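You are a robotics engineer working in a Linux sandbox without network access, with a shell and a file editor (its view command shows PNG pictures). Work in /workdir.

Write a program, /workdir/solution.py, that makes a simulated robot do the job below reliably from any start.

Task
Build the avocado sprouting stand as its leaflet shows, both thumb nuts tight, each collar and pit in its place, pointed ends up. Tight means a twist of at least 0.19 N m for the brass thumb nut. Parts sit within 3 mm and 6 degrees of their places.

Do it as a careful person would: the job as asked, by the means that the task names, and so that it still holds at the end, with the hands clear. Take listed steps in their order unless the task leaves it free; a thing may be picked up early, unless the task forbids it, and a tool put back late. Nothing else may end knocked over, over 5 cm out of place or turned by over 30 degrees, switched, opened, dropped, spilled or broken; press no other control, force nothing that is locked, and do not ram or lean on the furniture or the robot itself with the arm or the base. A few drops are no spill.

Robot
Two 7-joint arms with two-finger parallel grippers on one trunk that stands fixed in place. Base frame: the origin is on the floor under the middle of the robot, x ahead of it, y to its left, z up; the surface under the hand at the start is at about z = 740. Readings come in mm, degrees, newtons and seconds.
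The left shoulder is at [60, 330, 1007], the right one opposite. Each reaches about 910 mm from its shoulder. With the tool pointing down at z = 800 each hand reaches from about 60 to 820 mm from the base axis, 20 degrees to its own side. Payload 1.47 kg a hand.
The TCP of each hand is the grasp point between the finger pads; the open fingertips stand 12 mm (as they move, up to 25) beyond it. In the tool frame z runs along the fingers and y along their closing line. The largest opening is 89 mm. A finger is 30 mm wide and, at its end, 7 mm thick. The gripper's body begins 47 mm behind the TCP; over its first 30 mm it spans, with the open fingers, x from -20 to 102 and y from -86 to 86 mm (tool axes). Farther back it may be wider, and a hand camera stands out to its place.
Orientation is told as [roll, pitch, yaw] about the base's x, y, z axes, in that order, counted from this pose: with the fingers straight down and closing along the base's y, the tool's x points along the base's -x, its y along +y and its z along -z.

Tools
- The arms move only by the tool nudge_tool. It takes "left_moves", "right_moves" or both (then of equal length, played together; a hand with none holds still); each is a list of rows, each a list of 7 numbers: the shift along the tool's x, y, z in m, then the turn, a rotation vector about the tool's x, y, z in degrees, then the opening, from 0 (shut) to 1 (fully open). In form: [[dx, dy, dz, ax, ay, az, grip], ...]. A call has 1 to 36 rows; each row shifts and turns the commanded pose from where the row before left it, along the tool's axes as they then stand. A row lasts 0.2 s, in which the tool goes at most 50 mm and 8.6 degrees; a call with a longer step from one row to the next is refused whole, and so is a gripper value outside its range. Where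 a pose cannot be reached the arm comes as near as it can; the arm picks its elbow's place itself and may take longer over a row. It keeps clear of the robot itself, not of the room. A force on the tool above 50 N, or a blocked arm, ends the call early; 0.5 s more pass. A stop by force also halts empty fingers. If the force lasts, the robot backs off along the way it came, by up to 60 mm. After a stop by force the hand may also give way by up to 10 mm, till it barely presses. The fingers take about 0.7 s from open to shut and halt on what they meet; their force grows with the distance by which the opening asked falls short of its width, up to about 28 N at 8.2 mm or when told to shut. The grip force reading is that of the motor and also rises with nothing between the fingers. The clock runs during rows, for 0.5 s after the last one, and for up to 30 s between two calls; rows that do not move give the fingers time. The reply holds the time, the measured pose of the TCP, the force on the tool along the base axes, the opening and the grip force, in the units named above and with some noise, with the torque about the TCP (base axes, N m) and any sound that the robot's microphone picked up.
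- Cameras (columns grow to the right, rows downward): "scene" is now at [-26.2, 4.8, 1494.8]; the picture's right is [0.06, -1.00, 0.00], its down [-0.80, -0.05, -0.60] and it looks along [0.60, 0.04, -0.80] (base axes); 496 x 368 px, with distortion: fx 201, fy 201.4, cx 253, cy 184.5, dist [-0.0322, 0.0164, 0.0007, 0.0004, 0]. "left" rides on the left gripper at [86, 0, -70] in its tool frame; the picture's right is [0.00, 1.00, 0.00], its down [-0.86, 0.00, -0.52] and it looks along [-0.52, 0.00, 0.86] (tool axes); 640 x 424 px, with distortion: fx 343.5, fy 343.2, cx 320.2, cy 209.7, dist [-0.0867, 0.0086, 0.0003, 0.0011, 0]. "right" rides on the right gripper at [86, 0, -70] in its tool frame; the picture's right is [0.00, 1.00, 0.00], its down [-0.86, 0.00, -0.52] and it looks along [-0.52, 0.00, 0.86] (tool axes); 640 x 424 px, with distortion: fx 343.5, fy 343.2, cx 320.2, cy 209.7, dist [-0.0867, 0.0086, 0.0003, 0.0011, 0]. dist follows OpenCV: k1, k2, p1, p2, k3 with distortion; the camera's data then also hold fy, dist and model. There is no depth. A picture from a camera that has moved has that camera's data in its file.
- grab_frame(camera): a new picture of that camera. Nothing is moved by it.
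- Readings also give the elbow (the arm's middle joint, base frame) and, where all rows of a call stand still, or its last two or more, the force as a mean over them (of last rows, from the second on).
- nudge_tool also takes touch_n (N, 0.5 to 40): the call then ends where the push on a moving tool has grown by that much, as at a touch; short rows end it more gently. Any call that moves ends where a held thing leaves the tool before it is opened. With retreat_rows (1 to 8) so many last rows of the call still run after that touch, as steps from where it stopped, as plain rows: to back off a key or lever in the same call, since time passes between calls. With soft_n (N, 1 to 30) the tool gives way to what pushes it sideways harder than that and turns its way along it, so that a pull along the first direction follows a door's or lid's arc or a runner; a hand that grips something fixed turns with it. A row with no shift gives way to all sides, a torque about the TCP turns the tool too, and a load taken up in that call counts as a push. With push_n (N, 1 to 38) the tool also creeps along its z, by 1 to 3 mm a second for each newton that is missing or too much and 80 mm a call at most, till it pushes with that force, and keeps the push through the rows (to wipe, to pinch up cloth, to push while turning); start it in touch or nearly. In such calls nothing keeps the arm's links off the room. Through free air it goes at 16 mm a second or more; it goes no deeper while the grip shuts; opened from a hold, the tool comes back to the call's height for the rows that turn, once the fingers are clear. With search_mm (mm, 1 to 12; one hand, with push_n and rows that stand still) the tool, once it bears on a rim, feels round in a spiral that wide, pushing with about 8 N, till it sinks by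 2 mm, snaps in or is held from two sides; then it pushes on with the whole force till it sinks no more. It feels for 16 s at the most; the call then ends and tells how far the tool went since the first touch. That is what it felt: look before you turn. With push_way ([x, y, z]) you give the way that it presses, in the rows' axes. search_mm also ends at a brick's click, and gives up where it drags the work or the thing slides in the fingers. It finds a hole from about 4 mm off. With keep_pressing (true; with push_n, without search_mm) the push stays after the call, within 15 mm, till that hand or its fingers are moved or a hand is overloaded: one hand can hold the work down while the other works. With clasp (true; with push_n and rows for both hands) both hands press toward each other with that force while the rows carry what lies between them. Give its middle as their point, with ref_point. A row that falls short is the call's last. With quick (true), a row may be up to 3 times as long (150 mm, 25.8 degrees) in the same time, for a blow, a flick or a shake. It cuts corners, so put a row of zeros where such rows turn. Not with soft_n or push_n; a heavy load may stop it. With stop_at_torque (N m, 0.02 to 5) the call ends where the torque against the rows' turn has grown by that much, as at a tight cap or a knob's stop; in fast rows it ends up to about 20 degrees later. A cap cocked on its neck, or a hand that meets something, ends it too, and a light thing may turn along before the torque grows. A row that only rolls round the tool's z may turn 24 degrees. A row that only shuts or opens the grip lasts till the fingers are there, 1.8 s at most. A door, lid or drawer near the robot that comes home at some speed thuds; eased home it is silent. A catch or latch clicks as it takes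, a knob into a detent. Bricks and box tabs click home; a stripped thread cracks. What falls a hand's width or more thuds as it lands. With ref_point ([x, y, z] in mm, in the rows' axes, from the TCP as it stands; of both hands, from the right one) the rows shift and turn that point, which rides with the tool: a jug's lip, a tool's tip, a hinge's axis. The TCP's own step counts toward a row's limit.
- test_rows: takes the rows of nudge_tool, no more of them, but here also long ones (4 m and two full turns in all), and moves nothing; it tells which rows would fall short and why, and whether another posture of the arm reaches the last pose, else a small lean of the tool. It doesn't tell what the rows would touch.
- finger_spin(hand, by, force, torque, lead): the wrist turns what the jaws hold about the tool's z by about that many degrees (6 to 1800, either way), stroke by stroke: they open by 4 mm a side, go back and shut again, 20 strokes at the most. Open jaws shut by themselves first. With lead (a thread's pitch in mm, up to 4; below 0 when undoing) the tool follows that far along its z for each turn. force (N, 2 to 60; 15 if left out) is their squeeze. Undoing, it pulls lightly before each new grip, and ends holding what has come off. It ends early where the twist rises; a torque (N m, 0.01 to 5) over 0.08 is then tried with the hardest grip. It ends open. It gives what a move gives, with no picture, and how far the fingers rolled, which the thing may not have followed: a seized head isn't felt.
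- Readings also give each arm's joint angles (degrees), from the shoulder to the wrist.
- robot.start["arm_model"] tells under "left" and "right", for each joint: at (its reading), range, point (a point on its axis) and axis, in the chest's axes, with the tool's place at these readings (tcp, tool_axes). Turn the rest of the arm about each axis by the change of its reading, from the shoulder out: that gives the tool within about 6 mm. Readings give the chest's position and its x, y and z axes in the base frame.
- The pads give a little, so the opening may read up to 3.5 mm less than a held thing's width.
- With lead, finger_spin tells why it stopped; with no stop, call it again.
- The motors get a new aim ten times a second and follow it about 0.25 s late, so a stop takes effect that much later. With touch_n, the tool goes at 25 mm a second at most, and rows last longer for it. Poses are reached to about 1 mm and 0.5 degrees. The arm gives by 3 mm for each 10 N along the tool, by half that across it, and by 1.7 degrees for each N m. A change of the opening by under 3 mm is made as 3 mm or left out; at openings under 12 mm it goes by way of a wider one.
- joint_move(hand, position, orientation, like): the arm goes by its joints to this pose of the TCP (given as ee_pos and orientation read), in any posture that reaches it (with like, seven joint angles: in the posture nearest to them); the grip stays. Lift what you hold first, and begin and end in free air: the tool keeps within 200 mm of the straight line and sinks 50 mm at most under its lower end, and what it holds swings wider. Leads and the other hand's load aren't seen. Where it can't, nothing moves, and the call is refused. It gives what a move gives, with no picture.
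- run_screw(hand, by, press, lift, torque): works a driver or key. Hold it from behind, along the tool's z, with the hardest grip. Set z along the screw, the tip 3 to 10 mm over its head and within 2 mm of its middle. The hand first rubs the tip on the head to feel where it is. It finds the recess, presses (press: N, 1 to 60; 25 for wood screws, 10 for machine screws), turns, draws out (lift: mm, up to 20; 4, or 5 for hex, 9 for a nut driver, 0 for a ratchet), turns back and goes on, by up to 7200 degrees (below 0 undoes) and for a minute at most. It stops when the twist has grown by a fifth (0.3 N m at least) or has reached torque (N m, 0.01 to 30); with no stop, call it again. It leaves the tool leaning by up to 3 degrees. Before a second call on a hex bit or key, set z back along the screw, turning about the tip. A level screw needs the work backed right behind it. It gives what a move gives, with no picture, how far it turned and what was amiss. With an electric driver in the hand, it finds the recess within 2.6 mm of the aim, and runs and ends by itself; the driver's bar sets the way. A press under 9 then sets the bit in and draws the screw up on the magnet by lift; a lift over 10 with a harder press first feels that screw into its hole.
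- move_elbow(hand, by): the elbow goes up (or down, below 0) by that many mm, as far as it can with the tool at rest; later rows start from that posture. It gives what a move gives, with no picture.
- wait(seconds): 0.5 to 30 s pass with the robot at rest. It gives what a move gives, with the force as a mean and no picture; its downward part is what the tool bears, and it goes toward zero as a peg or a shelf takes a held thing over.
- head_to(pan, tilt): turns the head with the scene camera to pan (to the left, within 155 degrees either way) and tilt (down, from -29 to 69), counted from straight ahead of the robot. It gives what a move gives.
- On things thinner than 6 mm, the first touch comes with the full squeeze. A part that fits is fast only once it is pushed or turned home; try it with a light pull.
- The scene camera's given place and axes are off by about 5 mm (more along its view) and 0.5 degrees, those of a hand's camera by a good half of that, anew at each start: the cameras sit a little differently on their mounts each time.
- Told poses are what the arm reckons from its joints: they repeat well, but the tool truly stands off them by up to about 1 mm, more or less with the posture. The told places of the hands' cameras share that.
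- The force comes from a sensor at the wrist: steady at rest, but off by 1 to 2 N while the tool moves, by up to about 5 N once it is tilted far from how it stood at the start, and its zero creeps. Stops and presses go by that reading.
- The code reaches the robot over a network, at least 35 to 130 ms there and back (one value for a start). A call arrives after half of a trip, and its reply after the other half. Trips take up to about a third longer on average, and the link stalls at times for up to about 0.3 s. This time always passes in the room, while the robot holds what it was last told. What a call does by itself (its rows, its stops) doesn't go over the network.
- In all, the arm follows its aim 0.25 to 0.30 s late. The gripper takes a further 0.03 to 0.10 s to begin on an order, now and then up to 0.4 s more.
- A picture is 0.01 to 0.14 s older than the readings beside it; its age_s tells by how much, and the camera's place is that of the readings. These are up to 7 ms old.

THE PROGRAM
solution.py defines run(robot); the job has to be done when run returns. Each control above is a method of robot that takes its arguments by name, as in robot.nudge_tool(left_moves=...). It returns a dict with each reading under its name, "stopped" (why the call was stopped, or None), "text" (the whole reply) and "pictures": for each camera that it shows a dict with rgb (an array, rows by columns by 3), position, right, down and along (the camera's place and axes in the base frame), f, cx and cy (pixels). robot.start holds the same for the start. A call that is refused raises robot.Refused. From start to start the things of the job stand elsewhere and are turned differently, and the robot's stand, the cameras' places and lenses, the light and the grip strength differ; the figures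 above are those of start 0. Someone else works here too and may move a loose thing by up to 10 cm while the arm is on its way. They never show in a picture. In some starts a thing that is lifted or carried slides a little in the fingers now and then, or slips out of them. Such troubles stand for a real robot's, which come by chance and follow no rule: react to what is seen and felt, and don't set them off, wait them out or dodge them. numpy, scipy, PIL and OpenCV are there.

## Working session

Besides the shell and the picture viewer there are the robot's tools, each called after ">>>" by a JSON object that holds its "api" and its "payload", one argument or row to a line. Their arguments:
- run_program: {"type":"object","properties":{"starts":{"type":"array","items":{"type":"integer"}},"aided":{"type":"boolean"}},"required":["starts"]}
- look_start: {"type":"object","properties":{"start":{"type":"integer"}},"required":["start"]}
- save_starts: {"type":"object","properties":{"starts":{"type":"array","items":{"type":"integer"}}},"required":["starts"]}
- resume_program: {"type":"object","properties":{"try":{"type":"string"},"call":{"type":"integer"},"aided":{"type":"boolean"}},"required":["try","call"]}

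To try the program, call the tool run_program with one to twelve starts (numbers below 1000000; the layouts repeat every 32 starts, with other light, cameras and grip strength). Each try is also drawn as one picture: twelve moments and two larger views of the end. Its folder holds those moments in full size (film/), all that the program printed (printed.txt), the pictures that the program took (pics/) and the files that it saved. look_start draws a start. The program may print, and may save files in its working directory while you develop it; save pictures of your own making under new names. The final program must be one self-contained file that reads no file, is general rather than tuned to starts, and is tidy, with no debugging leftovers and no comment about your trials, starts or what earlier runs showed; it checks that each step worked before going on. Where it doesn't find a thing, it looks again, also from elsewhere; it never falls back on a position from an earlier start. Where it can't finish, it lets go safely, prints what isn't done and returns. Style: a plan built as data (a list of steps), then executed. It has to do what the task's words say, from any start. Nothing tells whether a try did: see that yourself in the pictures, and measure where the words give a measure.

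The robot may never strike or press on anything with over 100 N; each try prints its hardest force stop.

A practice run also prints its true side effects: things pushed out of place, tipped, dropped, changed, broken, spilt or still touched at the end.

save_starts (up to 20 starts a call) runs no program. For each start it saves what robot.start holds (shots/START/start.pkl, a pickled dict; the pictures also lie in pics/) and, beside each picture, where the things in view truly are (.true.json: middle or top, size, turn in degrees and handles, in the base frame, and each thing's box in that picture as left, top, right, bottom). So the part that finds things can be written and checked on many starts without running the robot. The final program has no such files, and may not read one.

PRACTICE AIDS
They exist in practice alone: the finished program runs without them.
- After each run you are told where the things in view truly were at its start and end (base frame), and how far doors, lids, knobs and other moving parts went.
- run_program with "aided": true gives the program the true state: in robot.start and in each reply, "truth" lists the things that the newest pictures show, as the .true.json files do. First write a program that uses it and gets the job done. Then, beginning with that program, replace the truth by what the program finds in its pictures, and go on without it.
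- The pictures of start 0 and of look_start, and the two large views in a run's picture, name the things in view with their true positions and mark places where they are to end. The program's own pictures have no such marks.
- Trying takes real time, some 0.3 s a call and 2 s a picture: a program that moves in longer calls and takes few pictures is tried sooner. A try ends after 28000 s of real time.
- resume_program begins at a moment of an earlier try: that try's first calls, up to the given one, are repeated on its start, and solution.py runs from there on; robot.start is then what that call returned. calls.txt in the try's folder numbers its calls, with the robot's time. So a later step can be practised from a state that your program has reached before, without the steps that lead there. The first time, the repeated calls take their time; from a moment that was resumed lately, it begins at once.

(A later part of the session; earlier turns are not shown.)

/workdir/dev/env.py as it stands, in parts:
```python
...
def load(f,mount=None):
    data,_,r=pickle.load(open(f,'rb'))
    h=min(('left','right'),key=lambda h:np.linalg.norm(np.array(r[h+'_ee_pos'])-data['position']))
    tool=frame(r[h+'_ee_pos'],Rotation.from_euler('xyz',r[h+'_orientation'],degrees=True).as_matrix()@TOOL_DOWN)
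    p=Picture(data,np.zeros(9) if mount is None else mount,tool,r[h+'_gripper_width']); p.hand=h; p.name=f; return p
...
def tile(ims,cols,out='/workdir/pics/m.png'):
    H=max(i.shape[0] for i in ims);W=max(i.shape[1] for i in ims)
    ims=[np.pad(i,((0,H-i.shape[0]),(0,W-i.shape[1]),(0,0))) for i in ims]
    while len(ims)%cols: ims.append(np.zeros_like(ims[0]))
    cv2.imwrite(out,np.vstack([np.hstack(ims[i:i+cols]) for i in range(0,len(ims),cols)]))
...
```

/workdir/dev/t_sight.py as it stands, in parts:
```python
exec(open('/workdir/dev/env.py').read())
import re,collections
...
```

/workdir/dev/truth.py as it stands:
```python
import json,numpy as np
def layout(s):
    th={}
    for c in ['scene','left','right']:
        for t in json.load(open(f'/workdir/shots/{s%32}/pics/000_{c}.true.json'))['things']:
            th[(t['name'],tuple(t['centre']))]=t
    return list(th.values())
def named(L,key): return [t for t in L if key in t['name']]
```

```bash
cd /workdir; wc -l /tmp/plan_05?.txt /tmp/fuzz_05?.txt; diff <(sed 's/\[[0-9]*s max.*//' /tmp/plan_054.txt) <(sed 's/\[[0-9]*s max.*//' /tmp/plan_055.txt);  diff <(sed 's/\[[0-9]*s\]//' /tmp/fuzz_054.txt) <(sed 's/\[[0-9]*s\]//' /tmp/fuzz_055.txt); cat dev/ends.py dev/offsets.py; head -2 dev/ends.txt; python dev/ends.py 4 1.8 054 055
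```

```text
   15 /tmp/plan_054.txt
   15 /tmp/plan_055.txt
   28 /tmp/fuzz_054.txt
   25 /tmp/fuzz_055.txt
   83 total
26,28d25
< ok   COLLAR11 down [ 604. -180.] teal>T:r-40/50c112y-58 teal:r-35/55c32y180 
< ok   COLLAR12 up [ 790. -312.] whit:r10/10c6y133 
< ok   COLLAR13 down [ 638. -400.] whit>T:r-20/70c125y32 whit:r-35/55c31y-135 
# ends.py cols scale pattern..: last small moment of each film -> pics/m.png
import sys,glob,cv2,numpy as np
fs=[f for p in sys.argv[3:] for f in sorted(glob.glob(f'/workdir/runs/{p}*/film.png'))]; c=int(sys.argv[1]); s=float(sys.argv[2]); ims=[]
for f in fs:
    im=cv2.resize(cv2.imread(f)[420:560,1020:1220],None,fx=s,fy=s,interpolation=cv2.INTER_CUBIC); cv2.putText(im,f.split('/')[-2].replace('start',''),(2,12),0,.42,(0,0,200),1); ims.append(im)
ims+=[0*ims[0]]*(-len(ims)%c); cv2.imwrite('/workdir/pics/m.png',np.vstack([np.hstack(ims[i:i+c]) for i in range(0,len(ims),c)]))
import numpy as np
for l in open('/workdir/dev/ends.txt'):
    g=[np.array(x.split(),float) for x in l.split('|')]; s=int(g[0][0]); b=g[0][1:3]
    P=g[1].reshape(2,2); k=np.sign(g[0][3]); P=P[np.argsort(k*P[:,1])]; X=(P[1]-P[0]); X/=np.linalg.norm(X); Y=np.array([-X[1],X[0]])
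    d=lambda p,x,y=0: np.linalg.norm(p-b-x*X-y*Y)
    V=g[3].reshape(3,2); V=V[np.argsort(k*V[:,1])]; C=g[4].reshape(3,2); T=g[5][:6].reshape(3,2); a=np.radians(g[5][6])
    print(s,'post %.1f rail %.1f vase %.1f collar %.1f pits %.1f %.1f leafy middle %.1f (axis %.1f) stake %.1f'%(max(d(P[0],-130),d(P[1],130)),d(g[2],0),
      max(d(v,x) for v,x in zip(V,(-78,0,78))),max(d(v,x) for v,x in zip(C,(-78,0,78))),d(T[0],-78),d(T[1],0),d(T[2],78),d(T[2]-1.8*np.array([np.cos(a),np.sin(a)]),78),d(g[6],39,21)))
500 643 -39 -85 | 654 -169 633 91 | 643 -39 | 643 -39 637 38 650 -118 | 637 39 644 -39 650 -117 | 637 39 644 -39 649 -116 87 | 668 -77
501 633 30 -90 | 632 -100 634 160 | 633 30 | 634 30 633 107 633 -48 | 633 108 633 30 633 -47 | 633 108 634 30 634 -46 97 | 653 -10
```

View /workdir/pics/m.png

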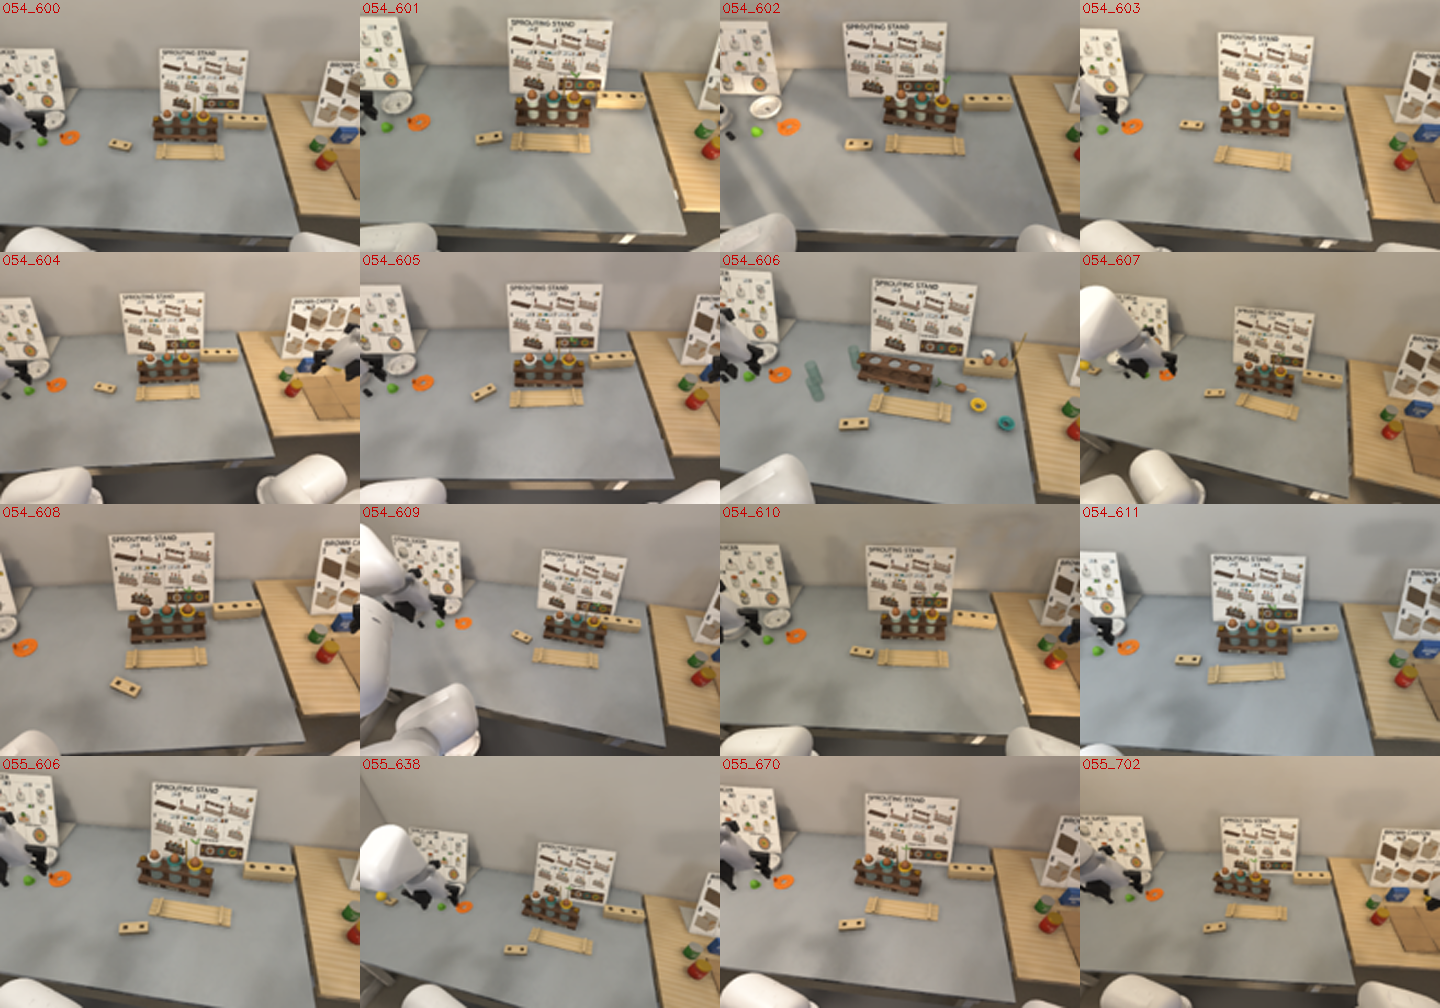

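```bash
cd /workdir; mv dev/ends.txt dev/ends_046.txt; cat > dev/ends.txt <<'E'
606 657 158 -97 | 642 29 671 287 | 657 158 | 665 235 656 158 647 80 | 665 235 657 158 648 80 | 665 235 657 158 650 82 73 | 673 117
638 657 159 -97 | 642 30 672 288 | 658 160 | 667 237 658 159 648 82 | 666 237 658 158 649 82 | 666 237 658 158 648 83 103 | 673 119
670 655 159 -98 | 638 30 672 287 | 656 159 | 666 236 656 159 645 81 | 665 236 655 158 646 81 | 665 236 655 158 644 82 104 | 671 117
702 654 164 -99 | 633 36 675 292 | 654 164 | 667 242 653 164 641 88 | 667 242 653 165 642 88 | 667 242 653 165 643 90 79 | 669 122
E
python dev/offsets.py
```

```text
606 post 0.6 rail 0.0 vase 1.4 collar 0.9 pits 0.9 0.0 leafy middle 2.3 (axis 1.2) stake 0.5
638 post 0.1 rail 1.4 vase 1.1 collar 1.4 pits 0.5 1.4 leafy middle 1.5 (axis 0.5) stake 1.2
670 post 0.9 rail 1.0 vase 1.0 collar 1.4 pits 0.4 1.0 leafy middle 0.8 (axis 1.5) stake 0.7
702 post 0.3 rail 0.0 vase 1.1 collar 1.4 pits 1.1 1.4 leafy middle 3.4 (axis 1.8) stake 0.6
```

>>> {"api": "run_program", "payload": {
  "starts": [612,613,614,615,616,617,618,619,620,621,622,623]
}}

```text
start 612: the program ran to its end; ended at 1792 s after 834 calls; force stops 0; side effects: none; picture: runs/056_start612/film.png
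truly, at the start (base frame, mm): sprouting stand base middle [637.0, 16.0, 751.0], turned -87.0 degrees; stand post middle [459.0, 235.0, 791.0], turned -90.0 degrees; stand post middle [459.0, 179.0, 791.0], turned -90.0 degrees; vase rail middle [461.0, -226.0, 744.0], turned -68.0 degrees; glass vase middle [439.0, 89.0, 790.0], turned -37.0 degrees; white pit collar middle [631.0, -354.0, 749.0], turned -170.0 degrees; bare avocado pit middle [752.0, -255.0, 809.0], turned -82.0 degrees; glass vase middle [621.0, 214.0, 790.0], turned -24.0 degrees; teal pit collar middle [642.0, -202.0, 749.0], turned -55.0 degrees; sprouted avocado pit middle [760.0, -315.0, 807.0], turned -82.0 degrees; glass vase middle [641.0, 369.0, 790.0], turned 147.0 degrees; yellow pit collar middle [541.0, -235.0, 749.0], turned -90.0 degrees; leafy avocado pit middle [789.0, -207.0, 755.0], turned -159.0 degrees; bamboo stake middle [765.0, -350.0, 852.0], turned -82.0 degrees; brass thumb nut middle [713.0, 293.0, 748.0], turned 55.0 degrees; brass thumb nut middle [602.0, 302.0, 748.0], turned -5.0 degrees
truly, at the end (base frame, mm): sprouting stand base middle [636.0, 15.0, 751.0], turned -87.0 degrees; stand post middle [642.0, -115.0, 793.0], turned -180.0 degrees; stand post middle [630.0, 145.0, 793.0], turned -90.0 degrees; vase rail middle [636.0, 16.0, 824.0], turned -87.0 degrees; glass vase middle [632.0, 93.0, 806.0], turned -64.0 degrees; white pit collar middle [633.0, 93.0, 857.0], turned -123.0 degrees; bare avocado pit middle [633.0, 93.0, 874.0], turned -110.0 degrees; glass vase middle [640.0, -63.0, 806.0], turned -67.0 degrees; teal pit collar middle [637.0, 15.0, 857.0], turned -8.0 degrees; sprouted avocado pit middle [637.0, 15.0, 871.0], turned -82.0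 degrees; glass vase middle [637.0, 15.0, 806.0], turned 119.0 degrees; yellow pit collar middle [640.0, -62.0, 857.0], turned -57.0 degrees; leafy avocado pit middle [642.0, -61.0, 893.0], turned 45.0 degrees; bamboo stake middle [659.0, -23.0, 846.0], turned -86.0 degrees; brass thumb nut middle [630.0, 145.0, 837.0], turned 13.0 degrees; brass thumb nut middle [642.0, -115.0, 837.0], turned 28.0 degrees
truly, parts that move: brown carton left bottom flap turns from 90 (shut) to 0 (open) degrees: 0 at the start, 0 to 0 on the way, 0 at the end
Trouble with the sprouted pit: the part does not sit right.
Trouble with the stake: the part does not go into its place.
Trouble with the stake: the part slipped out of the fingers.
The stand is built.

start 613: the program ran to its end; ended at 1153 s after 459 calls; force stops 0; side effects: none; picture: runs/056_start613/film.png
truly, at the start (base frame, mm): sprouting stand base middle [634.0, 2.0, 751.0], turned -88.0 degrees; stand post middle [542.0, 249.0, 791.0], turned -97.0 degrees; stand post middle [535.0, 193.0, 791.0], turned -97.0 degrees; vase rail middle [458.0, -188.0, 744.0], turned -72.0 degrees; glass vase middle [437.0, 69.0, 790.0], turned 56.0 degrees; white pit collar middle [825.0, -295.0, 749.0], turned 7.0 degrees; bare avocado pit middle [678.0, -283.0, 809.0], turned -94.0 degrees; glass vase middle [727.0, 152.0, 790.0], turned 99.0 degrees; teal pit collar middle [739.0, -47.0, 749.0], turned -148.0 degrees; sprouted avocado pit middle [675.0, -343.0, 807.0], turned -94.0 degrees; glass vase middle [620.0, 212.0, 790.0], turned -35.0 degrees; yellow pit collar middle [563.0, -318.0, 749.0], turned -170.0 degrees; leafy avocado pit middle [568.0, -183.0, 758.0], turned 82.0 degrees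; bamboo stake middle [672.0, -379.0, 852.0], turned -94.0 degrees; brass thumb nut middle [396.0, 199.0, 748.0], turned 111.0 degrees; brass thumb nut middle [577.0, 343.0, 748.0], turned -135.0 degrees
truly, at the end (base frame, mm): sprouting stand base middle [634.0, 2.0, 751.0], turned -88.0 degrees; stand post middle [640.0, -128.0, 793.0], turned -90.0 degrees; stand post middle [629.0, 132.0, 793.0], turned -90.0 degrees; vase rail middle [634.0, 2.0, 824.0], turned -87.0 degrees; glass vase middle [630.0, 80.0, 806.0], turned 29.0 degrees; white pit collar middle [631.0, 81.0, 857.0], turned 40.0 degrees; bare avocado pit middle [631.0, 81.0, 874.0], turned -16.0 degrees; glass vase middle [637.0, -75.0, 806.0], turned 57.0 degrees; teal pit collar middle [634.0, 4.0, 857.0], turned -85.0 degrees; sprouted avocado pit middle [634.0, 4.0, 871.0], turned 73.0 degrees; glass vase middle [634.0, 3.0, 806.0], turned -62.0 degrees; yellow pit collar middle [637.0, -76.0, 857.0], turned -167.0 degrees; leafy avocado pit middle [639.0, -75.0, 893.0], turned -39.0 degrees; bamboo stake middle [657.0, -36.0, 846.0], turned -151.0 degrees; brass thumb nut middle [629.0, 132.0, 837.0], turned 99.0 degrees; brass thumb nut middle [640.0, -128.0, 837.0], turned 139.0 degrees
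Trouble with the bare pit: the part does not sit right.
Trouble with the sprouted pit: the part does not sit right.
The stand is built.

start 614: the program ran to its end; ended at 1079 s after 425 calls; force stops 0; side effects: none; picture: runs/056_start614/film.png
truly, at the start (base frame, mm): sprouting stand base middle [642.0, -5.0, 751.0], turned -91.0 degrees; stand post middle [495.0, 268.0, 791.0], turned -110.0 degrees; stand post middle [476.0, 215.0, 791.0], turned -110.0 degrees; vase rail middle [398.0, 145.0, 744.0], turned -92.0 degrees; glass vase middle [624.0, 212.0, 790.0], turned 31.0 degrees; white pit collar middle [518.0, -229.0, 749.0], turned 59.0 degrees; bare avocado pit middle [740.0, -288.0, 809.0], turned -85.0 degrees; glass vase middle [691.0, 385.0, 790.0], turned -43.0 degrees; teal pit collar middle [644.0, -243.0, 749.0], turned -33.0 degrees; sprouted avocado pit middle [744.0, -347.0, 807.0], turned -85.0 degrees; glass vase middle [735.0, 105.0, 790.0], turned 158.0 degrees; yellow pit collar middle [501.0, -363.0, 749.0], turned 158.0 degrees; leafy avocado pit middle [724.0, -91.0, 757.0], turned -165.0 degrees; brass thumb nut middle [781.0, 253.0, 748.0], turned 91.0 degrees; brass thumb nut middle [509.0, 395.0, 748.0], turned -96.0 degrees; post holder middle [485.0, 242.0, 750.0], turned -110.0 degrees
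truly, at the end (base frame, mm): sprouting stand base middle [641.0, -5.0, 751.0], turned -91.0 degrees; stand post middle [644.0, 125.0, 793.0], turned 176.0 degrees; stand post middle [639.0, -135.0, 793.0], turned 177.0 degrees; vase rail middle [642.0, -5.0, 824.0], turned -91.0 degrees; glass vase middle [644.0, 73.0, 806.0], turned -15.0 degrees; white pit collar middle [644.0, 73.0, 857.0], turned 73.0 degrees; bare avocado pit middle [644.0, 73.0, 874.0], turned -102.0 degrees; glass vase middle [642.0, -4.0, 806.0], turned -89.0 degrees; teal pit collar middle [643.0, -4.0, 857.0], turned -19.0 degrees; sprouted avocado pit middle [643.0, -5.0, 871.0], turned 3.0 degrees; glass vase middle [639.0, -82.0, 806.0], turned 111.0 degrees; yellow pit collar middle [640.0, -83.0, 857.0], turned -158.0 degrees; leafy avocado pit middle [639.0, -82.0, 893.0], turned 143.0 degrees; bamboo stake middle [661.0, -44.0, 846.0], turned -25.0 degrees; brass thumb nut middle [639.0, -135.0, 837.0], turned 1.0 degrees; brass thumb nut middle [644.0, 125.0, 837.0], turned -138.0 degrees
The stand is built.

start 615: the program ran to its end; ended at 1393 s after 544 calls; force stops 0; side effects: none; picture: runs/056_start615/film.png
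truly, at the start (base frame, mm): sprouting stand base middle [630.0, -124.0, 751.0], turned -90.0 degrees; stand post middle [483.0, 153.0, 791.0], turned -61.0 degrees; stand post middle [511.0, 104.0, 791.0], turned -61.0 degrees; vase rail middle [439.0, -265.0, 759.0], turned -76.0 degrees; glass vase middle [721.0, -132.0, 790.0], turned -54.0 degrees; white pit collar middle [526.0, -456.0, 749.0], turned 1.0 degrees; bare avocado pit middle [715.0, -392.0, 809.0], turned -100.0 degrees; glass vase middle [632.0, 194.0, 790.0], turned -179.0 degrees; teal pit collar middle [411.0, -205.0, 749.0], turned 172.0 degrees; sprouted avocado pit middle [706.0, -451.0, 807.0], turned -100.0 degrees; glass vase middle [680.0, 72.0, 790.0], turned -4.0 degrees; yellow pit collar middle [565.0, -335.0, 749.0], turned 145.0 degrees; leafy avocado pit middle [788.0, -446.0, 755.0], turned 10.0 degrees; bamboo stake middle [700.0, -486.0, 852.0], turned -100.0 degrees; brass thumb nut middle [589.0, 307.0, 748.0], turned -73.0 degrees; brass thumb nut middle [483.0, 262.0, 748.0], turned -96.0 degrees
truly, at the end (base frame, mm): sprouting stand base middle [629.0, -124.0, 751.0], turned -91.0 degrees; stand post middle [627.0, -254.0, 793.0], turned -94.0 degrees; stand post middle [630.0, 7.0, 793.0], turned -3.0 degrees; vase rail middle [629.0, -123.0, 824.0], turned -91.0 degrees; glass vase middle [629.0, -124.0, 806.0], turned -39.0 degrees; white pit collar middle [631.0, -45.0, 857.0], turned 60.0 degrees; bare avocado pit middle [631.0, -45.0, 874.0], turned -115.0 degrees; glass vase middle [630.0, -45.0, 806.0], turned 135.0 degrees; teal pit collar middle [629.0, -123.0, 857.0], turned -157.0 degrees; sprouted avocado pit middle [629.0, -123.0, 871.0], turned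 6.0 degrees; glass vase middle [628.0, -201.0, 806.0], turned 26.0 degrees; yellow pit collar middle [629.0, -201.0, 857.0], turned -171.0 degrees; leafy avocado pit middle [629.0, -199.0, 893.0], turned 76.0 degrees; bamboo stake middle [650.0, -163.0, 846.0], turned -24.0 degrees; brass thumb nut middle [627.0, -254.0, 837.0], turned -179.0 degrees; brass thumb nut middle [630.0, 7.0, 837.0], turned -121.0 degrees
Trouble with the rail: the part is not where it was seen.
Trouble with the leafy pit: the part has shifted.
Trouble with the leafy pit: the part does not sit right.
The stand is built.

start 616: the program ran to its end; ended at 1233 s after 498 calls; force stops 0; side effects: none; picture: runs/056_start616/film.png
truly, at the start (base frame, mm): sprouting stand base middle [654.0, -18.0, 751.0], turned -95.0 degrees; stand post middle [548.0, 254.0, 791.0], turned -87.0 degrees; stand post middle [551.0, 198.0, 791.0], turned -87.0 degrees; vase rail middle [541.0, -74.0, 762.0], turned 92.0 degrees; glass vase middle [748.0, -90.0, 790.0], turned 89.0 degrees; white pit collar middle [544.0, -269.0, 749.0], turned 11.0 degrees; bare avocado pit middle [731.0, -342.0, 809.0], turned -93.0 degrees; glass vase middle [675.0, 184.0, 790.0], turned -85.0 degrees; teal pit collar middle [545.0, -381.0, 749.0], turned -29.0 degrees; sprouted avocado pit middle [728.0, -402.0, 807.0], turned -93.0 degrees; glass vase middle [415.0, 61.0, 790.0], turned -178.0 degrees; yellow pit collar middle [395.0, -80.0, 749.0], turned -97.0 degrees; leafy avocado pit middle [787.0, -478.0, 755.0], turned -33.0 degrees; bamboo stake middle [726.0, -437.0, 852.0], turned -93.0 degrees; brass thumb nut middle [689.0, 309.0, 748.0], turned -118.0 degrees; brass thumb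 nut middle [627.0, 262.0, 748.0], turned 179.0 degrees
truly, at the end (base frame, mm): sprouting stand base middle [654.0, -17.0, 751.0], turned -95.0 degrees; stand post middle [644.0, -146.0, 793.0], turned -97.0 degrees; stand post middle [664.0, 113.0, 793.0], turned -97.0 degrees; vase rail middle [654.0, -16.0, 824.0], turned -95.0 degrees; glass vase middle [648.0, -94.0, 806.0], turned 130.0 degrees; white pit collar middle [661.0, 61.0, 857.0], turned 52.0 degrees; bare avocado pit middle [661.0, 61.0, 874.0], turned -25.0 degrees; glass vase middle [655.0, -17.0, 806.0], turned -120.0 degrees; teal pit collar middle [655.0, -18.0, 857.0], turned 12.0 degrees; sprouted avocado pit middle [655.0, -18.0, 871.0], turned -10.0 degrees; glass vase middle [661.0, 61.0, 806.0], turned 148.0 degrees; yellow pit collar middle [648.0, -94.0, 857.0], turned -86.0 degrees; leafy avocado pit middle [650.0, -92.0, 893.0], turned 60.0 degrees; bamboo stake middle [672.0, -58.0, 846.0], turned -128.0 degrees; brass thumb nut middle [664.0, 113.0, 837.0], turned -154.0 degrees; brass thumb nut middle [644.0, -146.0, 837.0], turned 102.0 degrees
Trouble with the bare pit: the part does not sit right.
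Trouble with the stake: the stand is not where it was.
The stand is built.

start 617: the program ran to its end; ended at 1140 s after 442 calls; force stops 0; side effects: none; picture: runs/056_start617/film.png
truly, at the start (base frame, mm): sprouting stand base middle [646.0, 40.0, 751.0], turned -90.0 degrees; stand post middle [469.0, 294.0, 791.0], turned -70.0 degrees; stand post middle [488.0, 242.0, 791.0], turned -70.0 degrees; vase rail middle [424.0, -16.0, 762.0], turned 165.0 degrees; glass vase middle [378.0, 265.0, 790.0], turned 177.0 degrees; white pit collar middle [481.0, -289.0, 749.0], turned -137.0 degrees; bare avocado pit middle [747.0, -236.0, 809.0], turned -90.0 degrees; glass vase middle [672.0, 264.0, 790.0], turned 50.0 degrees; teal pit collar middle [614.0, -165.0, 749.0], turned 2.0 degrees; sprouted avocado pit middle [747.0, -296.0, 807.0], turned -90.0 degrees; glass vase middle [739.0, 33.0, 790.0], turned 140.0 degrees; yellow pit collar middle [380.0, 45.0, 749.0], turned 118.0 degrees; leafy avocado pit middle [686.0, -237.0, 758.0], turned -161.0 degrees; bamboo stake middle [747.0, -332.0, 852.0], turned -90.0 degrees; brass thumb nut middle [562.0, 271.0, 748.0], turned -29.0 degrees; brass thumb nut middle [720.0, 354.0, 748.0], turned -77.0 degrees
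truly, at the end (base frame, mm): sprouting stand base middle [645.0, 40.0, 751.0], turned -90.0 degrees; stand post middle [646.0, -90.0, 793.0], turned -93.0 degrees; stand post middle [645.0, 170.0, 793.0], turned -2.0 degrees; vase rail middle [646.0, 40.0, 824.0], turned -90.0 degrees; glass vase middle [646.0, 118.0, 806.0], turned 132.0 degrees; white pit collar middle [646.0, 119.0, 857.0], turned -107.0 degrees; bare avocado pit middle [646.0, 118.0, 874.0], turned -105.0 degrees; glass vase middle [645.0, 40.0, 806.0], turned 5.0 degrees; teal pit collar middle [645.0, 40.0, 857.0], turned -57.0 degrees; sprouted avocado pit middle [645.0, 40.0, 871.0], turned 0.0 degrees; glass vase middle [645.0, -37.0, 806.0], turned 110.0 degrees; yellow pit collar middle [645.0, -37.0, 857.0], turned 102.0 degrees; leafy avocado pit middle [644.0, -36.0, 893.0], turned 150.0 degrees; bamboo stake middle [667.0, 2.0, 846.0], turned -134.0 degrees; brass thumb nut middle [645.0, 170.0, 837.0], turned -89.0 degrees; brass thumb nut middle [646.0, -90.0, 837.0], turned -168.0 degrees
Trouble with the yellow collar: the fingers did not close on the part.
The stand is built.

start 618: the program ran to its end; ended at 1865 s after 648 calls; force stops 0; side effects: none; picture: runs/056_start618/film.png
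truly, at the start (base frame, mm): sprouting stand base middle [646.0, 40.0, 751.0], turned -90.0 degrees; stand post middle [455.0, 294.0, 791.0], turned -95.0 degrees; stand post middle [450.0, 238.0, 791.0], turned -95.0 degrees; vase rail middle [431.0, -124.0, 762.0], turned -179.0 degrees; glass vase middle [738.0, 81.0, 790.0], turned -119.0 degrees; white pit collar middle [530.0, -267.0, 749.0], turned 147.0 degrees; bare avocado pit middle [732.0, -213.0, 809.0], turned -88.0 degrees; glass vase middle [440.0, 72.0, 790.0], turned -29.0 degrees; teal pit collar middle [867.0, -312.0, 749.0], turned 82.0 degrees; sprouted avocado pit middle [734.0, -273.0, 807.0], turned -88.0 degrees; glass vase middle [627.0, 274.0, 790.0], turned 154.0 degrees; yellow pit collar middle [405.0, -114.0, 749.0], turned 41.0 degrees; leafy avocado pit middle [938.0, -174.0, 761.0], turned -53.0 degrees; bamboo stake middle [736.0, -309.0, 852.0], turned -88.0 degrees; brass thumb nut middle [704.0, 366.0, 748.0], turned -102.0 degrees; brass thumb nut middle [349.0, 380.0, 748.0], turned -51.0 degrees
truly, at the end (base frame, mm): sprouting stand base middle [646.0, 40.0, 751.0], turned -90.0 degrees; stand post middle [645.0, -90.0, 793.0], turned -93.0 degrees; stand post middle [647.0, 170.0, 793.0], turned -3.0 degrees; vase rail middle [646.0, 40.0, 824.0], turned -90.0 degrees; glass vase middle [646.0, -38.0, 806.0], turned -164.0 degrees; white pit collar middle [647.0, 117.0, 857.0], turned 175.0 degrees; bare avocado pit middle [647.0, 117.0, 874.0], turned -13.0 degrees; glass vase middle [647.0, 117.0, 806.0], turned -60.0 degrees; teal pit collar middle [645.0, 41.0, 857.0], turned 82.0 degrees; sprouted avocado pit middle [645.0, 41.0, 871.0], turned 1.0 degrees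; glass vase middle [646.0, 41.0, 806.0], turned 108.0 degrees; yellow pit collar middle [646.0, -37.0, 857.0], turned 56.0 degrees; leafy avocado pit middle [892.0, -266.0, 759.0], turned 172.0 degrees; bamboo stake middle [719.0, -361.0, 852.0], turned -87.0 degrees; brass thumb nut middle [645.0, -90.0, 837.0], turned 152.0 degrees; brass thumb nut middle [647.0, 170.0, 837.0], turned -95.0 degrees
Trouble with the bare pit: the part does not sit right.
Trouble with the leafy pit: the part slipped out of the fingers.
Trouble with the leafy pit: the part is not where it was seen.
Trouble with the leafy pit: joint_move was refused: it found no way there; nothing moved.
Trouble with the leafy pit: the part is not where it was seen.
Trouble with the leafy pit: the part is not where it was seen.
Trouble with the leafy pit: the part is not where it was seen.
Trouble with the leafy pit: the part is not where it was seen.
Trouble with the leafy pit: the part is not where it was seen.
Trouble with the leafy pit: the part is not where it was seen.
Trouble with the leafy pit: the part is not where it was seen.
Stopped because the part is not where it was seen. Not done: the leafy pit, the stake, putting back what was slid aside, pressing on the thumb nut at the NEW end, pressing on the thumb nut at the IN LEAF end, the last check.

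start 619: the program ran to its end; ended at 1178 s after 470 calls; force stops 0; side effects: none; picture: runs/056_start619/film.png
truly, at the start (base frame, mm): sprouting stand base middle [646.0, 26.0, 751.0], turned -90.0 degrees; stand post middle [512.0, 240.0, 791.0], turned -87.0 degrees; stand post middle [515.0, 184.0, 791.0], turned -87.0 degrees; vase rail middle [427.0, -113.0, 755.0], turned -17.0 degrees; glass vase middle [419.0, 82.0, 790.0], turned -110.0 degrees; white pit collar middle [562.0, -333.0, 749.0], turned 173.0 degrees; bare avocado pit middle [726.0, -288.0, 809.0], turned -93.0 degrees; glass vase middle [598.0, 230.0, 790.0], turned -32.0 degrees; teal pit collar middle [643.0, -253.0, 749.0], turned -91.0 degrees; sprouted avocado pit middle [722.0, -348.0, 807.0], turned -93.0 degrees; glass vase middle [738.0, 29.0, 790.0], turned 39.0 degrees; yellow pit collar middle [548.0, -252.0, 749.0], turned -97.0 degrees; leafy avocado pit middle [440.0, -227.0, 755.0], turned -123.0 degrees; bamboo stake middle [720.0, -384.0, 852.0], turned -93.0 degrees; brass thumb nut middle [641.0, 398.0, 748.0], turned 87.0 degrees; brass thumb nut middle [534.0, 310.0, 748.0], turned 70.0 degrees
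truly, at the end (base frame, mm): sprouting stand base middle [646.0, 27.0, 751.0], turned -90.0 degrees; stand post middle [646.0, -103.0, 793.0], turned -93.0 degrees; stand post middle [647.0, 157.0, 793.0], turned -3.0 degrees; vase rail middle [646.0, 26.0, 824.0], turned -90.0 degrees; glass vase middle [647.0, 105.0, 806.0], turned -140.0 degrees; white pit collar middle [647.0, 105.0, 857.0], turned -127.0 degrees; bare avocado pit middle [647.0, 105.0, 874.0], turned -78.0 degrees; glass vase middle [647.0, 26.0, 806.0], turned -46.0 degrees; teal pit collar middle [647.0, 27.0, 857.0], turned -59.0 degrees; sprouted avocado pit middle [647.0, 27.0, 871.0], turned -4.0 degrees; glass vase middle [645.0, -52.0, 806.0], turned 9.0 degrees; yellow pit collar middle [646.0, -52.0, 857.0], turned -61.0 degrees; leafy avocado pit middle [646.0, -52.0, 893.0], turned 138.0 degrees; bamboo stake middle [668.0, -12.0, 846.0], turned -155.0 degrees; brass thumb nut middle [647.0, 157.0, 837.0], turned 56.0 degrees; brass thumb nut middle [646.0, -103.0, 837.0], turned -19.0 degrees
Trouble with the leafy pit: the part slipped out of the fingers.
Trouble with the stake: the stand is not where it was.
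The stand is built.

start 620: the program ran to its end; ended at 1262 s after 512 calls; force stops 0; side effects: none; picture: runs/056_start620/film.png
truly, at the start (base frame, mm): sprouting stand base middle [682.0, 60.0, 751.0], turned -79.0 degrees; stand post middle [501.0, 264.0, 791.0], turned -103.0 degrees; stand post middle [489.0, 210.0, 791.0], turned -103.0 degrees; vase rail middle [437.0, 7.0, 759.0], turned 155.0 degrees; glass vase middle [408.0, 190.0, 790.0], turned -101.0 degrees; white pit collar middle [657.0, -335.0, 749.0], turned -6.0 degrees; bare avocado pit middle [736.0, -300.0, 809.0], turned -88.0 degrees; glass vase middle [638.0, 379.0, 790.0], turned -149.0 degrees; teal pit collar middle [437.0, -267.0, 749.0], turned 41.0 degrees; sprouted avocado pit middle [738.0, -360.0, 807.0], turned -88.0 degrees; glass vase middle [734.0, 259.0, 790.0], turned -25.0 degrees; yellow pit collar middle [408.0, 64.0, 749.0], turned -58.0 degrees; leafy avocado pit middle [609.0, -202.0, 755.0], turned 1.0 degrees; brass thumb nut middle [380.0, 270.0, 748.0], turned 30.0 degrees; brass thumb nut middle [461.0, 333.0, 748.0], turned 92.0 degrees; post holder middle [495.0, 237.0, 750.0], turned -103.0 degrees
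truly, at the end (base frame, mm): sprouting stand base middle [681.0, 60.0, 751.0], turned -79.0 degrees; stand post middle [656.0, 188.0, 793.0], turned -171.0 degrees; stand post middle [706.0, -67.0, 793.0], turned -82.0 degrees; vase rail middle [681.0, 60.0, 824.0], turned -79.0 degrees; glass vase middle [667.0, 137.0, 806.0], turned -135.0 degrees; white pit collar middle [666.0, 136.0, 857.0], turned 32.0 degrees; bare avocado pit middle [667.0, 136.0, 874.0], turned -154.0 degrees; glass vase middle [681.0, 61.0, 806.0], turned 177.0 degrees; teal pit collar middle [681.0, 61.0, 857.0], turned 64.0 degrees; sprouted avocado pit middle [681.0, 61.0, 871.0], turned 42.0 degrees; glass vase middle [697.0, -16.0, 806.0], turned -74.0 degrees; yellow pit collar middle [697.0, -17.0, 857.0], turned -63.0 degrees; leafy avocado pit middle [696.0, -16.0, 893.0], turned 89.0 degrees; bamboo stake middle [709.0, 26.0, 846.0], turned -102.0 degrees; brass thumb nut middle [706.0, -67.0, 837.0], turned -35.0 degrees; brass thumb nut middle [656.0, 188.0, 837.0], turned 57.0 degrees
Trouble with the bare pit: the part does not sit right.
Trouble with the sprouted pit: the part does not sit right.
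Trouble with the stake: the stand is not where it was.
The stand is built.

start 621: the program ran to its end; ended at 1226 s after 487 calls; force stops 0; side effects: none; picture: runs/056_start621/film.png
truly, at the start (base frame, mm): sprouting stand base middle [659.0, 6.0, 751.0], turned -83.0 degrees; stand post middle [495.0, 239.0, 791.0], turned -82.0 degrees; stand post middle [503.0, 183.0, 791.0], turned -82.0 degrees; vase rail middle [392.0, 118.0, 744.0], turned -91.0 degrees; glass vase middle [746.0, 318.0, 790.0], turned 169.0 degrees; white pit collar middle [621.0, -242.0, 749.0], turned -108.0 degrees; bare avocado pit middle [733.0, -265.0, 809.0], turned -91.0 degrees; glass vase middle [681.0, 210.0, 790.0], turned 2.0 degrees; teal pit collar middle [813.0, -309.0, 749.0], turned 9.0 degrees; sprouted avocado pit middle [732.0, -325.0, 807.0], turned -91.0 degrees; glass vase middle [673.0, 387.0, 790.0], turned -159.0 degrees; yellow pit collar middle [525.0, -229.0, 749.0], turned -158.0 degrees; leafy avocado pit middle [740.0, -57.0, 755.0], turned 173.0 degrees; bamboo stake middle [731.0, -360.0, 852.0], turned -91.0 degrees; brass thumb nut middle [654.0, 264.0, 748.0], turned -100.0 degrees; brass thumb nut middle [555.0, 271.0, 748.0], turned 86.0 degrees
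truly, at the end (base frame, mm): sprouting stand base middle [618.0, 6.0, 751.0], turned -83.0 degrees; stand post middle [634.0, -123.0, 793.0], turned -86.0 degrees; stand post middle [602.0, 135.0, 793.0], turned 5.0 degrees; vase rail middle [619.0, 7.0, 824.0], turned -83.0 degrees; glass vase middle [628.0, -71.0, 806.0], turned 116.0 degrees; white pit collar middle [609.0, 83.0, 857.0], turned -71.0 degrees; bare avocado pit middle [609.0, 83.0, 874.0], turned -85.0 degrees; glass vase middle [618.0, 7.0, 806.0], turned -21.0 degrees; teal pit collar middle [619.0, 6.0, 857.0], turned 141.0 degrees; sprouted avocado pit middle [619.0, 6.0, 871.0], turned -7.0 degrees; glass vase middle [609.0, 83.0, 806.0], turned 148.0 degrees; yellow pit collar middle [628.0, -71.0, 857.0], turned -121.0 degrees; leafy avocado pit middle [628.0, -69.0, 893.0], turned 66.0 degrees; bamboo stake middle [644.0, -28.0, 846.0], turned -150.0 degrees; brass thumb nut middle [634.0, -123.0, 837.0], turned 57.0 degrees; brass thumb nut middle [602.0, 135.0, 837.0], turned 48.0 degrees
Trouble with the teal collar: the fingers did not close on the part.
The stand is built.

start 622: the program ran to its end; ended at 1490 s after 643 calls; force stops 0; side effects: none; picture: runs/056_start622/film.png
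truly, at the start (base frame, mm): sprouting stand base middle [634.0, -69.0, 751.0], turned -86.0 degrees; stand post middle [534.0, 189.0, 791.0], turned -77.0 degrees; stand post middle [547.0, 135.0, 791.0], turned -77.0 degrees; vase rail middle [440.0, -116.0, 755.0], turned -87.0 degrees; glass vase middle [733.0, -185.0, 790.0], turned 174.0 degrees; white pit collar middle [661.0, -420.0, 749.0], turned -103.0 degrees; bare avocado pit middle [745.0, -338.0, 809.0], turned -86.0 degrees; glass vase middle [375.0, 147.0, 790.0], turned -105.0 degrees; teal pit collar middle [424.0, -361.0, 749.0], turned 156.0 degrees; sprouted avocado pit middle [749.0, -398.0, 807.0], turned -86.0 degrees; glass vase middle [657.0, 328.0, 790.0], turned 60.0 degrees; yellow pit collar middle [569.0, -349.0, 749.0], turned 105.0 degrees; leafy avocado pit middle [696.0, -290.0, 757.0], turned -7.0 degrees; bamboo stake middle [751.0, -433.0, 852.0], turned -86.0 degrees; brass thumb nut middle [764.0, -89.0, 748.0], turned 52.0 degrees; brass thumb nut middle [687.0, 128.0, 748.0], turned -7.0 degrees
truly, at the end (base frame, mm): sprouting stand base middle [633.0, -70.0, 751.0], turned -87.0 degrees; stand post middle [641.0, -200.0, 793.0], turned -89.0 degrees; stand post middle [626.0, 60.0, 793.0], turned 1.0 degrees; vase rail middle [634.0, -70.0, 824.0], turned -87.0 degrees; glass vase middle [633.0, -69.0, 806.0], turned -167.0 degrees; white pit collar middle [629.0, 8.0, 857.0], turned -99.0 degrees; bare avocado pit middle [629.0, 9.0, 874.0], turned -99.0 degrees; glass vase middle [629.0, 8.0, 806.0], turned -132.0 degrees; teal pit collar middle [634.0, -69.0, 857.0], turned -155.0 degrees; sprouted avocado pit middle [634.0, -69.0, 871.0], turned -8.0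 degrees; glass vase middle [638.0, -147.0, 806.0], turned 2.0 degrees; yellow pit collar middle [637.0, -148.0, 857.0], turned 147.0 degrees; leafy avocado pit middle [639.0, -146.0, 893.0], turned 65.0 degrees; bamboo stake middle [657.0, -108.0, 846.0], turned -166.0 degrees; brass thumb nut middle [641.0, -200.0, 837.0], turned 60.0 degrees; brass thumb nut middle [626.0, 60.0, 837.0], turned -50.0 degrees
Trouble with making room around the base: the board is not where it was slid to.
Trouble with the last check: there is no free way for the hand.
Trouble with the last check: there is no free way for the hand.
Trouble with the last check: the part does not sit right.
The stand is built.

start 623: the program ran to its end; ended at 1167 s after 450 calls; force stops 0; side effects: none; picture: runs/056_start623/film.png
truly, at the start (base frame, mm): sprouting stand base middle [672.0, -27.0, 751.0], turned -96.0 degrees; stand post middle [577.0, 284.0, 791.0], turned -94.0 degrees; stand post middle [573.0, 228.0, 791.0], turned -94.0 degrees; vase rail middle [473.0, -25.0, 754.0], turned 68.0 degrees; glass vase middle [760.0, 299.0, 790.0], turned -161.0 degrees; white pit collar middle [631.0, -355.0, 749.0], turned 129.0 degrees; bare avocado pit middle [741.0, -285.0, 809.0], turned -90.0 degrees; glass vase middle [449.0, 222.0, 790.0], turned -104.0 degrees; teal pit collar middle [644.0, -258.0, 749.0], turned -84.0 degrees; sprouted avocado pit middle [741.0, -345.0, 807.0], turned -90.0 degrees; glass vase middle [692.0, 218.0, 790.0], turned -46.0 degrees; yellow pit collar middle [547.0, -236.0, 749.0], turned -81.0 degrees; leafy avocado pit middle [796.0, -282.0, 758.0], turned 175.0 degrees; bamboo stake middle [741.0, -380.0, 852.0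], turned -90.0 degrees; brass thumb nut middle [497.0, 308.0, 748.0], turned -31.0 degrees; brass thumb nut middle [616.0, 342.0, 748.0], turned 100.0 degrees
truly, at the end (base frame, mm): sprouting stand base middle [672.0, -26.0, 751.0], turned -96.0 degrees; stand post middle [659.0, -155.0, 793.0], turned -98.0 degrees; stand post middle [685.0, 103.0, 793.0], turned -8.0 degrees; vase rail middle [672.0, -26.0, 824.0], turned -96.0 degrees; glass vase middle [664.0, -103.0, 806.0], turned 133.0 degrees; white pit collar middle [680.0, 52.0, 857.0], turned 138.0 degrees; bare avocado pit middle [680.0, 52.0, 874.0], turned -96.0 degrees; glass vase middle [681.0, 51.0, 806.0], turned -154.0 degrees; teal pit collar middle [673.0, -26.0, 857.0], turned -45.0 degrees; sprouted avocado pit middle [673.0, -25.0, 871.0], turned -6.0 degrees; glass vase middle [672.0, -25.0, 806.0], turned -83.0 degrees; yellow pit collar middle [664.0, -103.0, 857.0], turned -57.0 degrees; leafy avocado pit middle [665.0, -101.0, 893.0], turned 101.0 degrees; bamboo stake middle [689.0, -67.0, 846.0], turned -141.0 degrees; brass thumb nut middle [685.0, 103.0, 837.0], turned -67.0 degrees; brass thumb nut middle [659.0, -155.0, 837.0], turned -14.0 degrees
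Trouble with the thumb nut at the IN LEAF end: the part is not where it was seen.
The stand is built.
```

```bash
cd /workdir; md5sum solution.py solution_055.py
cat >> dev/ends.txt <<'E'
612 636 15 -87 | 642 -115 630 145 | 636 16 | 632 93 640 -63 637 15 | 633 93 637 15 640 -62 | 633 93 637 15 642 -61 45 | 659 -23
613 634 2 -88 | 640 -128 629 132 | 634 2 | 630 80 637 -75 634 3 | 631 81 634 4 637 -76 | 631 81 634 4 639 -75 -39 | 657 -36
614 641 -5 -91 | 644 125 639 -135 | 642 -5 | 644 73 642 -4 639 -82 | 644 73 643 -4 640 -83 | 644 73 643 -5 639 -82 143 | 661 -44
615 629 -124 -91 | 627 -254 630 7 | 629 -123 | 629 -124 630 -45 628 -201 | 631 -45 629 -123 629 -201 | 631 -45 629 -123 629 -199 76 | 650 -163
616 654 -17 -95 | 644 -146 664 113 | 654 -16 | 648 -94 655 -17 661 61 | 661 61 655 -18 648 -94 | 661 61 655 -18 650 -92 60 | 672 -58
617 645 40 -90 | 646 -90 645 170 | 646 40 | 646 118 645 40 645 -37 | 646 119 645 40 645 -37 | 646 118 645 40 644 -36 150 | 667 2
619 646 27 -90 | 646 -103 647 157 | 646 26 | 647 105 647 26 645 -52 | 647 105 647 27 646 -52 | 647 105 647 27 646 -52 138 | 668 -12
620 681 60 -79 | 656 188 706 -67 | 681 60 | 667 137 681 61 697 -16 | 666 136 681 61 697 -17 | 667 136 681 61 696 -16 89 | 709 26
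621 618 6 -83 | 634 -123 602 135 | 619 7 | 628 -71 618 7 609 83 | 609 83 619 6 628 -71 | 609 83 619 6 628 -69 66 | 644 -28
622 633 -70 -87 | 641 -200 626 60 | 634 -70 | 633 -69 629 8 638 -147 | 629 8 634 -69 637 -148 | 629 9 634 -69 639 -146 65 | 657 -108
623 672 -26 -96 | 659 -155 685 103 | 672 -26 | 664 -103 681 51 672 -25 | 680 52 673 -26 664 -103 | 680 52 673 -25 665 -101 101 | 689 -67
E
python dev/offsets.py; pgrep -af t_cmp; wc -l /tmp/fuzz_05?.txt; diff <(sed 's/\[[0-9]*s\]//' /tmp/fuzz_054.txt) <(sed 's/\[[0-9]*s\]//' /tmp/fuzz_055.txt) | cut -c1-220
cat > /tmp/a.py <<'P'
exec(open('/workdir/dev/env.py').read())
ims=[]
for f in sorted(glob.glob('runs/056_start618/pics/*.png')):
    n=int(os.path.basename(f)[:3]); d=json.load(open(f[:-3]+'json'))
    if d['position'][2]<925 and d['position'][0]>740 and d['position'][1]<-100:
        print(n,np.round(d['position']),np.round(d['along'],2))
        im=cv2.resize(cv2.imread(f),None,fx=.62,fy=.62,interpolation=cv2.INTER_AREA); cv2.putText(im,str(n),(5,20),0,0.7,(0,0,255),2); ims.append(im)
tile(ims[-16:],4)
P
python /tmp/a.py
```

```text
f4d01b95d6689f5b2af4e42d22adfd8c  solution.py
f4d01b95d6689f5b2af4e42d22adfd8c  solution_055.py
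606 post 0.6 rail 0.0 vase 1.4 collar 0.9 pits 0.9 0.0 leafy middle 2.3 (axis 1.2) stake 0.5
638 post 0.1 rail 1.4 vase 1.1 collar 1.4 pits 0.5 1.4 leafy middle 1.5 (axis 0.5) stake 1.2
670 post 0.9 rail 1.0 vase 1.0 collar 1.4 pits 0.4 1.0 leafy middle 0.8 (axis 1.5) stake 0.7
702 post 0.3 rail 0.0 vase 1.1 collar 1.4 pits 1.1 1.4 leafy middle 3.4 (axis 1.8) stake 0.6
612 post 0.1 rail 1.0 vase 1.0 collar 1.0 pits 0.6 1.0 leafy middle 3.1 (axis 1.3) stake 0.2
613 post 0.5 rail 0.0 vase 1.0 collar 2.0 pits 1.1 2.0 leafy middle 1.9 (axis 2.1) stake 0.4
614 post 0.5 rail 1.0 vase 1.5 collar 2.2 pits 1.5 2.0 leafy middle 1.1 (axis 0.9) stake 0.5
615 post 1.1 rail 1.0 vase 1.0 collar 1.5 pits 1.5 1.0 leafy middle 3.1 (axis 1.3) stake 0.5
616 post 0.6 rail 1.0 vase 1.0 collar 1.4 pits 1.0 1.4 leafy middle 3.4 (axis 1.6) stake 0.5
617 post 0.5 rail 1.0 vase 1.3 collar 1.6 pits 1.3 0.0 leafy middle 2.4 (axis 1.1) stake 1.3
619 post 0.5 rail 1.0 vase 1.4 collar 1.0 pits 0.7 1.0 leafy middle 1.0 (axis 2.7) stake 1.2
620 post 0.6 rail 0.0 vase 1.1 collar 1.1 pits 1.1 1.0 leafy middle 0.5 (axis 1.3) stake 0.3
621 post 0.0 rail 1.4 vase 1.0 collar 1.0 pits 0.7 1.0 leafy middle 2.4 (axis 0.8) stake 2.1
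622 post 0.6 rail 1.0 vase 1.0 collar 1.4 pits 1.2 1.4 leafy middle 2.4 (axis 0.8) stake 0.8
623 post 0.3 rail 0.0 vase 1.3 collar 1.0 pits 0.4 1.4 leafy middle 2.7 (axis 1.4) stake 0.1
   98 /tmp/fuzz_054.txt
   98 /tmp/fuzz_055.txt
  196 total
271 [ 881. -298.  878.] [ 0.1   0.11 -0.99]
273 [ 881. -298.  878.] [ 0.1   0.11 -0.99]
302 [ 776. -169.  922.] [-0.14 -0.13 -0.98]
304 [ 776. -169.  923.] [-0.14 -0.13 -0.98]
355 [ 766. -327.  923.] [-0.1   0.17 -0.98]
357 [ 766. -326.  923.] [-0.1   0.17 -0.98]
400 [ 907. -293.  886.] [ 0.42  0.76 -0.49]
410 [ 743. -310.  909.] [ 0.01  0.52 -0.86]
412 [ 830. -210.  911.] [-0.51 -0.08 -0.86]
419 [ 845. -323.  897.] [ 0.6   0.52 -0.61]
428 [ 746. -310.  907.] [ 0.01  0.52 -0.85]
430 [ 832. -209.  908.] [-0.51 -0.08 -0.86]
438 [ 831. -211.  910.] [-0.51 -0.08 -0.86]
440 [ 744. -311.  910.] [ 0.02  0.52 -0.85]
445 [ 846. -324.  895.] [ 0.5   0.62 -0.61]
452 [ 744. -290.  908.] [-0.    0.51 -0.86]
454 [ 828. -187.  908.] [-0.51 -0.1  -0.85]
458 [ 820. -156.  908.] [ 0.31 -0.37 -0.88]
461 [ 821. -153.  852.] [ 0.3  -0.4  -0.87]
463 [ 821. -153.  852.] [ 0.3  -0.4  -0.87]
491 [ 837. -268.  920.] [-0.51 -0.04 -0.86]
524 [ 836. -264.  908.] [-0.52 -0.04 -0.86]
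553 [ 836. -265.  910.] [-0.52 -0.04 -0.85]
580 [ 838. -265.  914.] [-0.52 -0.05 -0.86]
609 [ 836. -263.  911.] [-0.52 -0.04 -0.85]
640 [ 837. -267.  911.] [-0.52 -0.04 -0.85]
667 [ 836. -265.  919.] [-0.51 -0.04 -0.86]
696 [ 838. -266.  912.] [-0.52 -0.04 -0.86]
```

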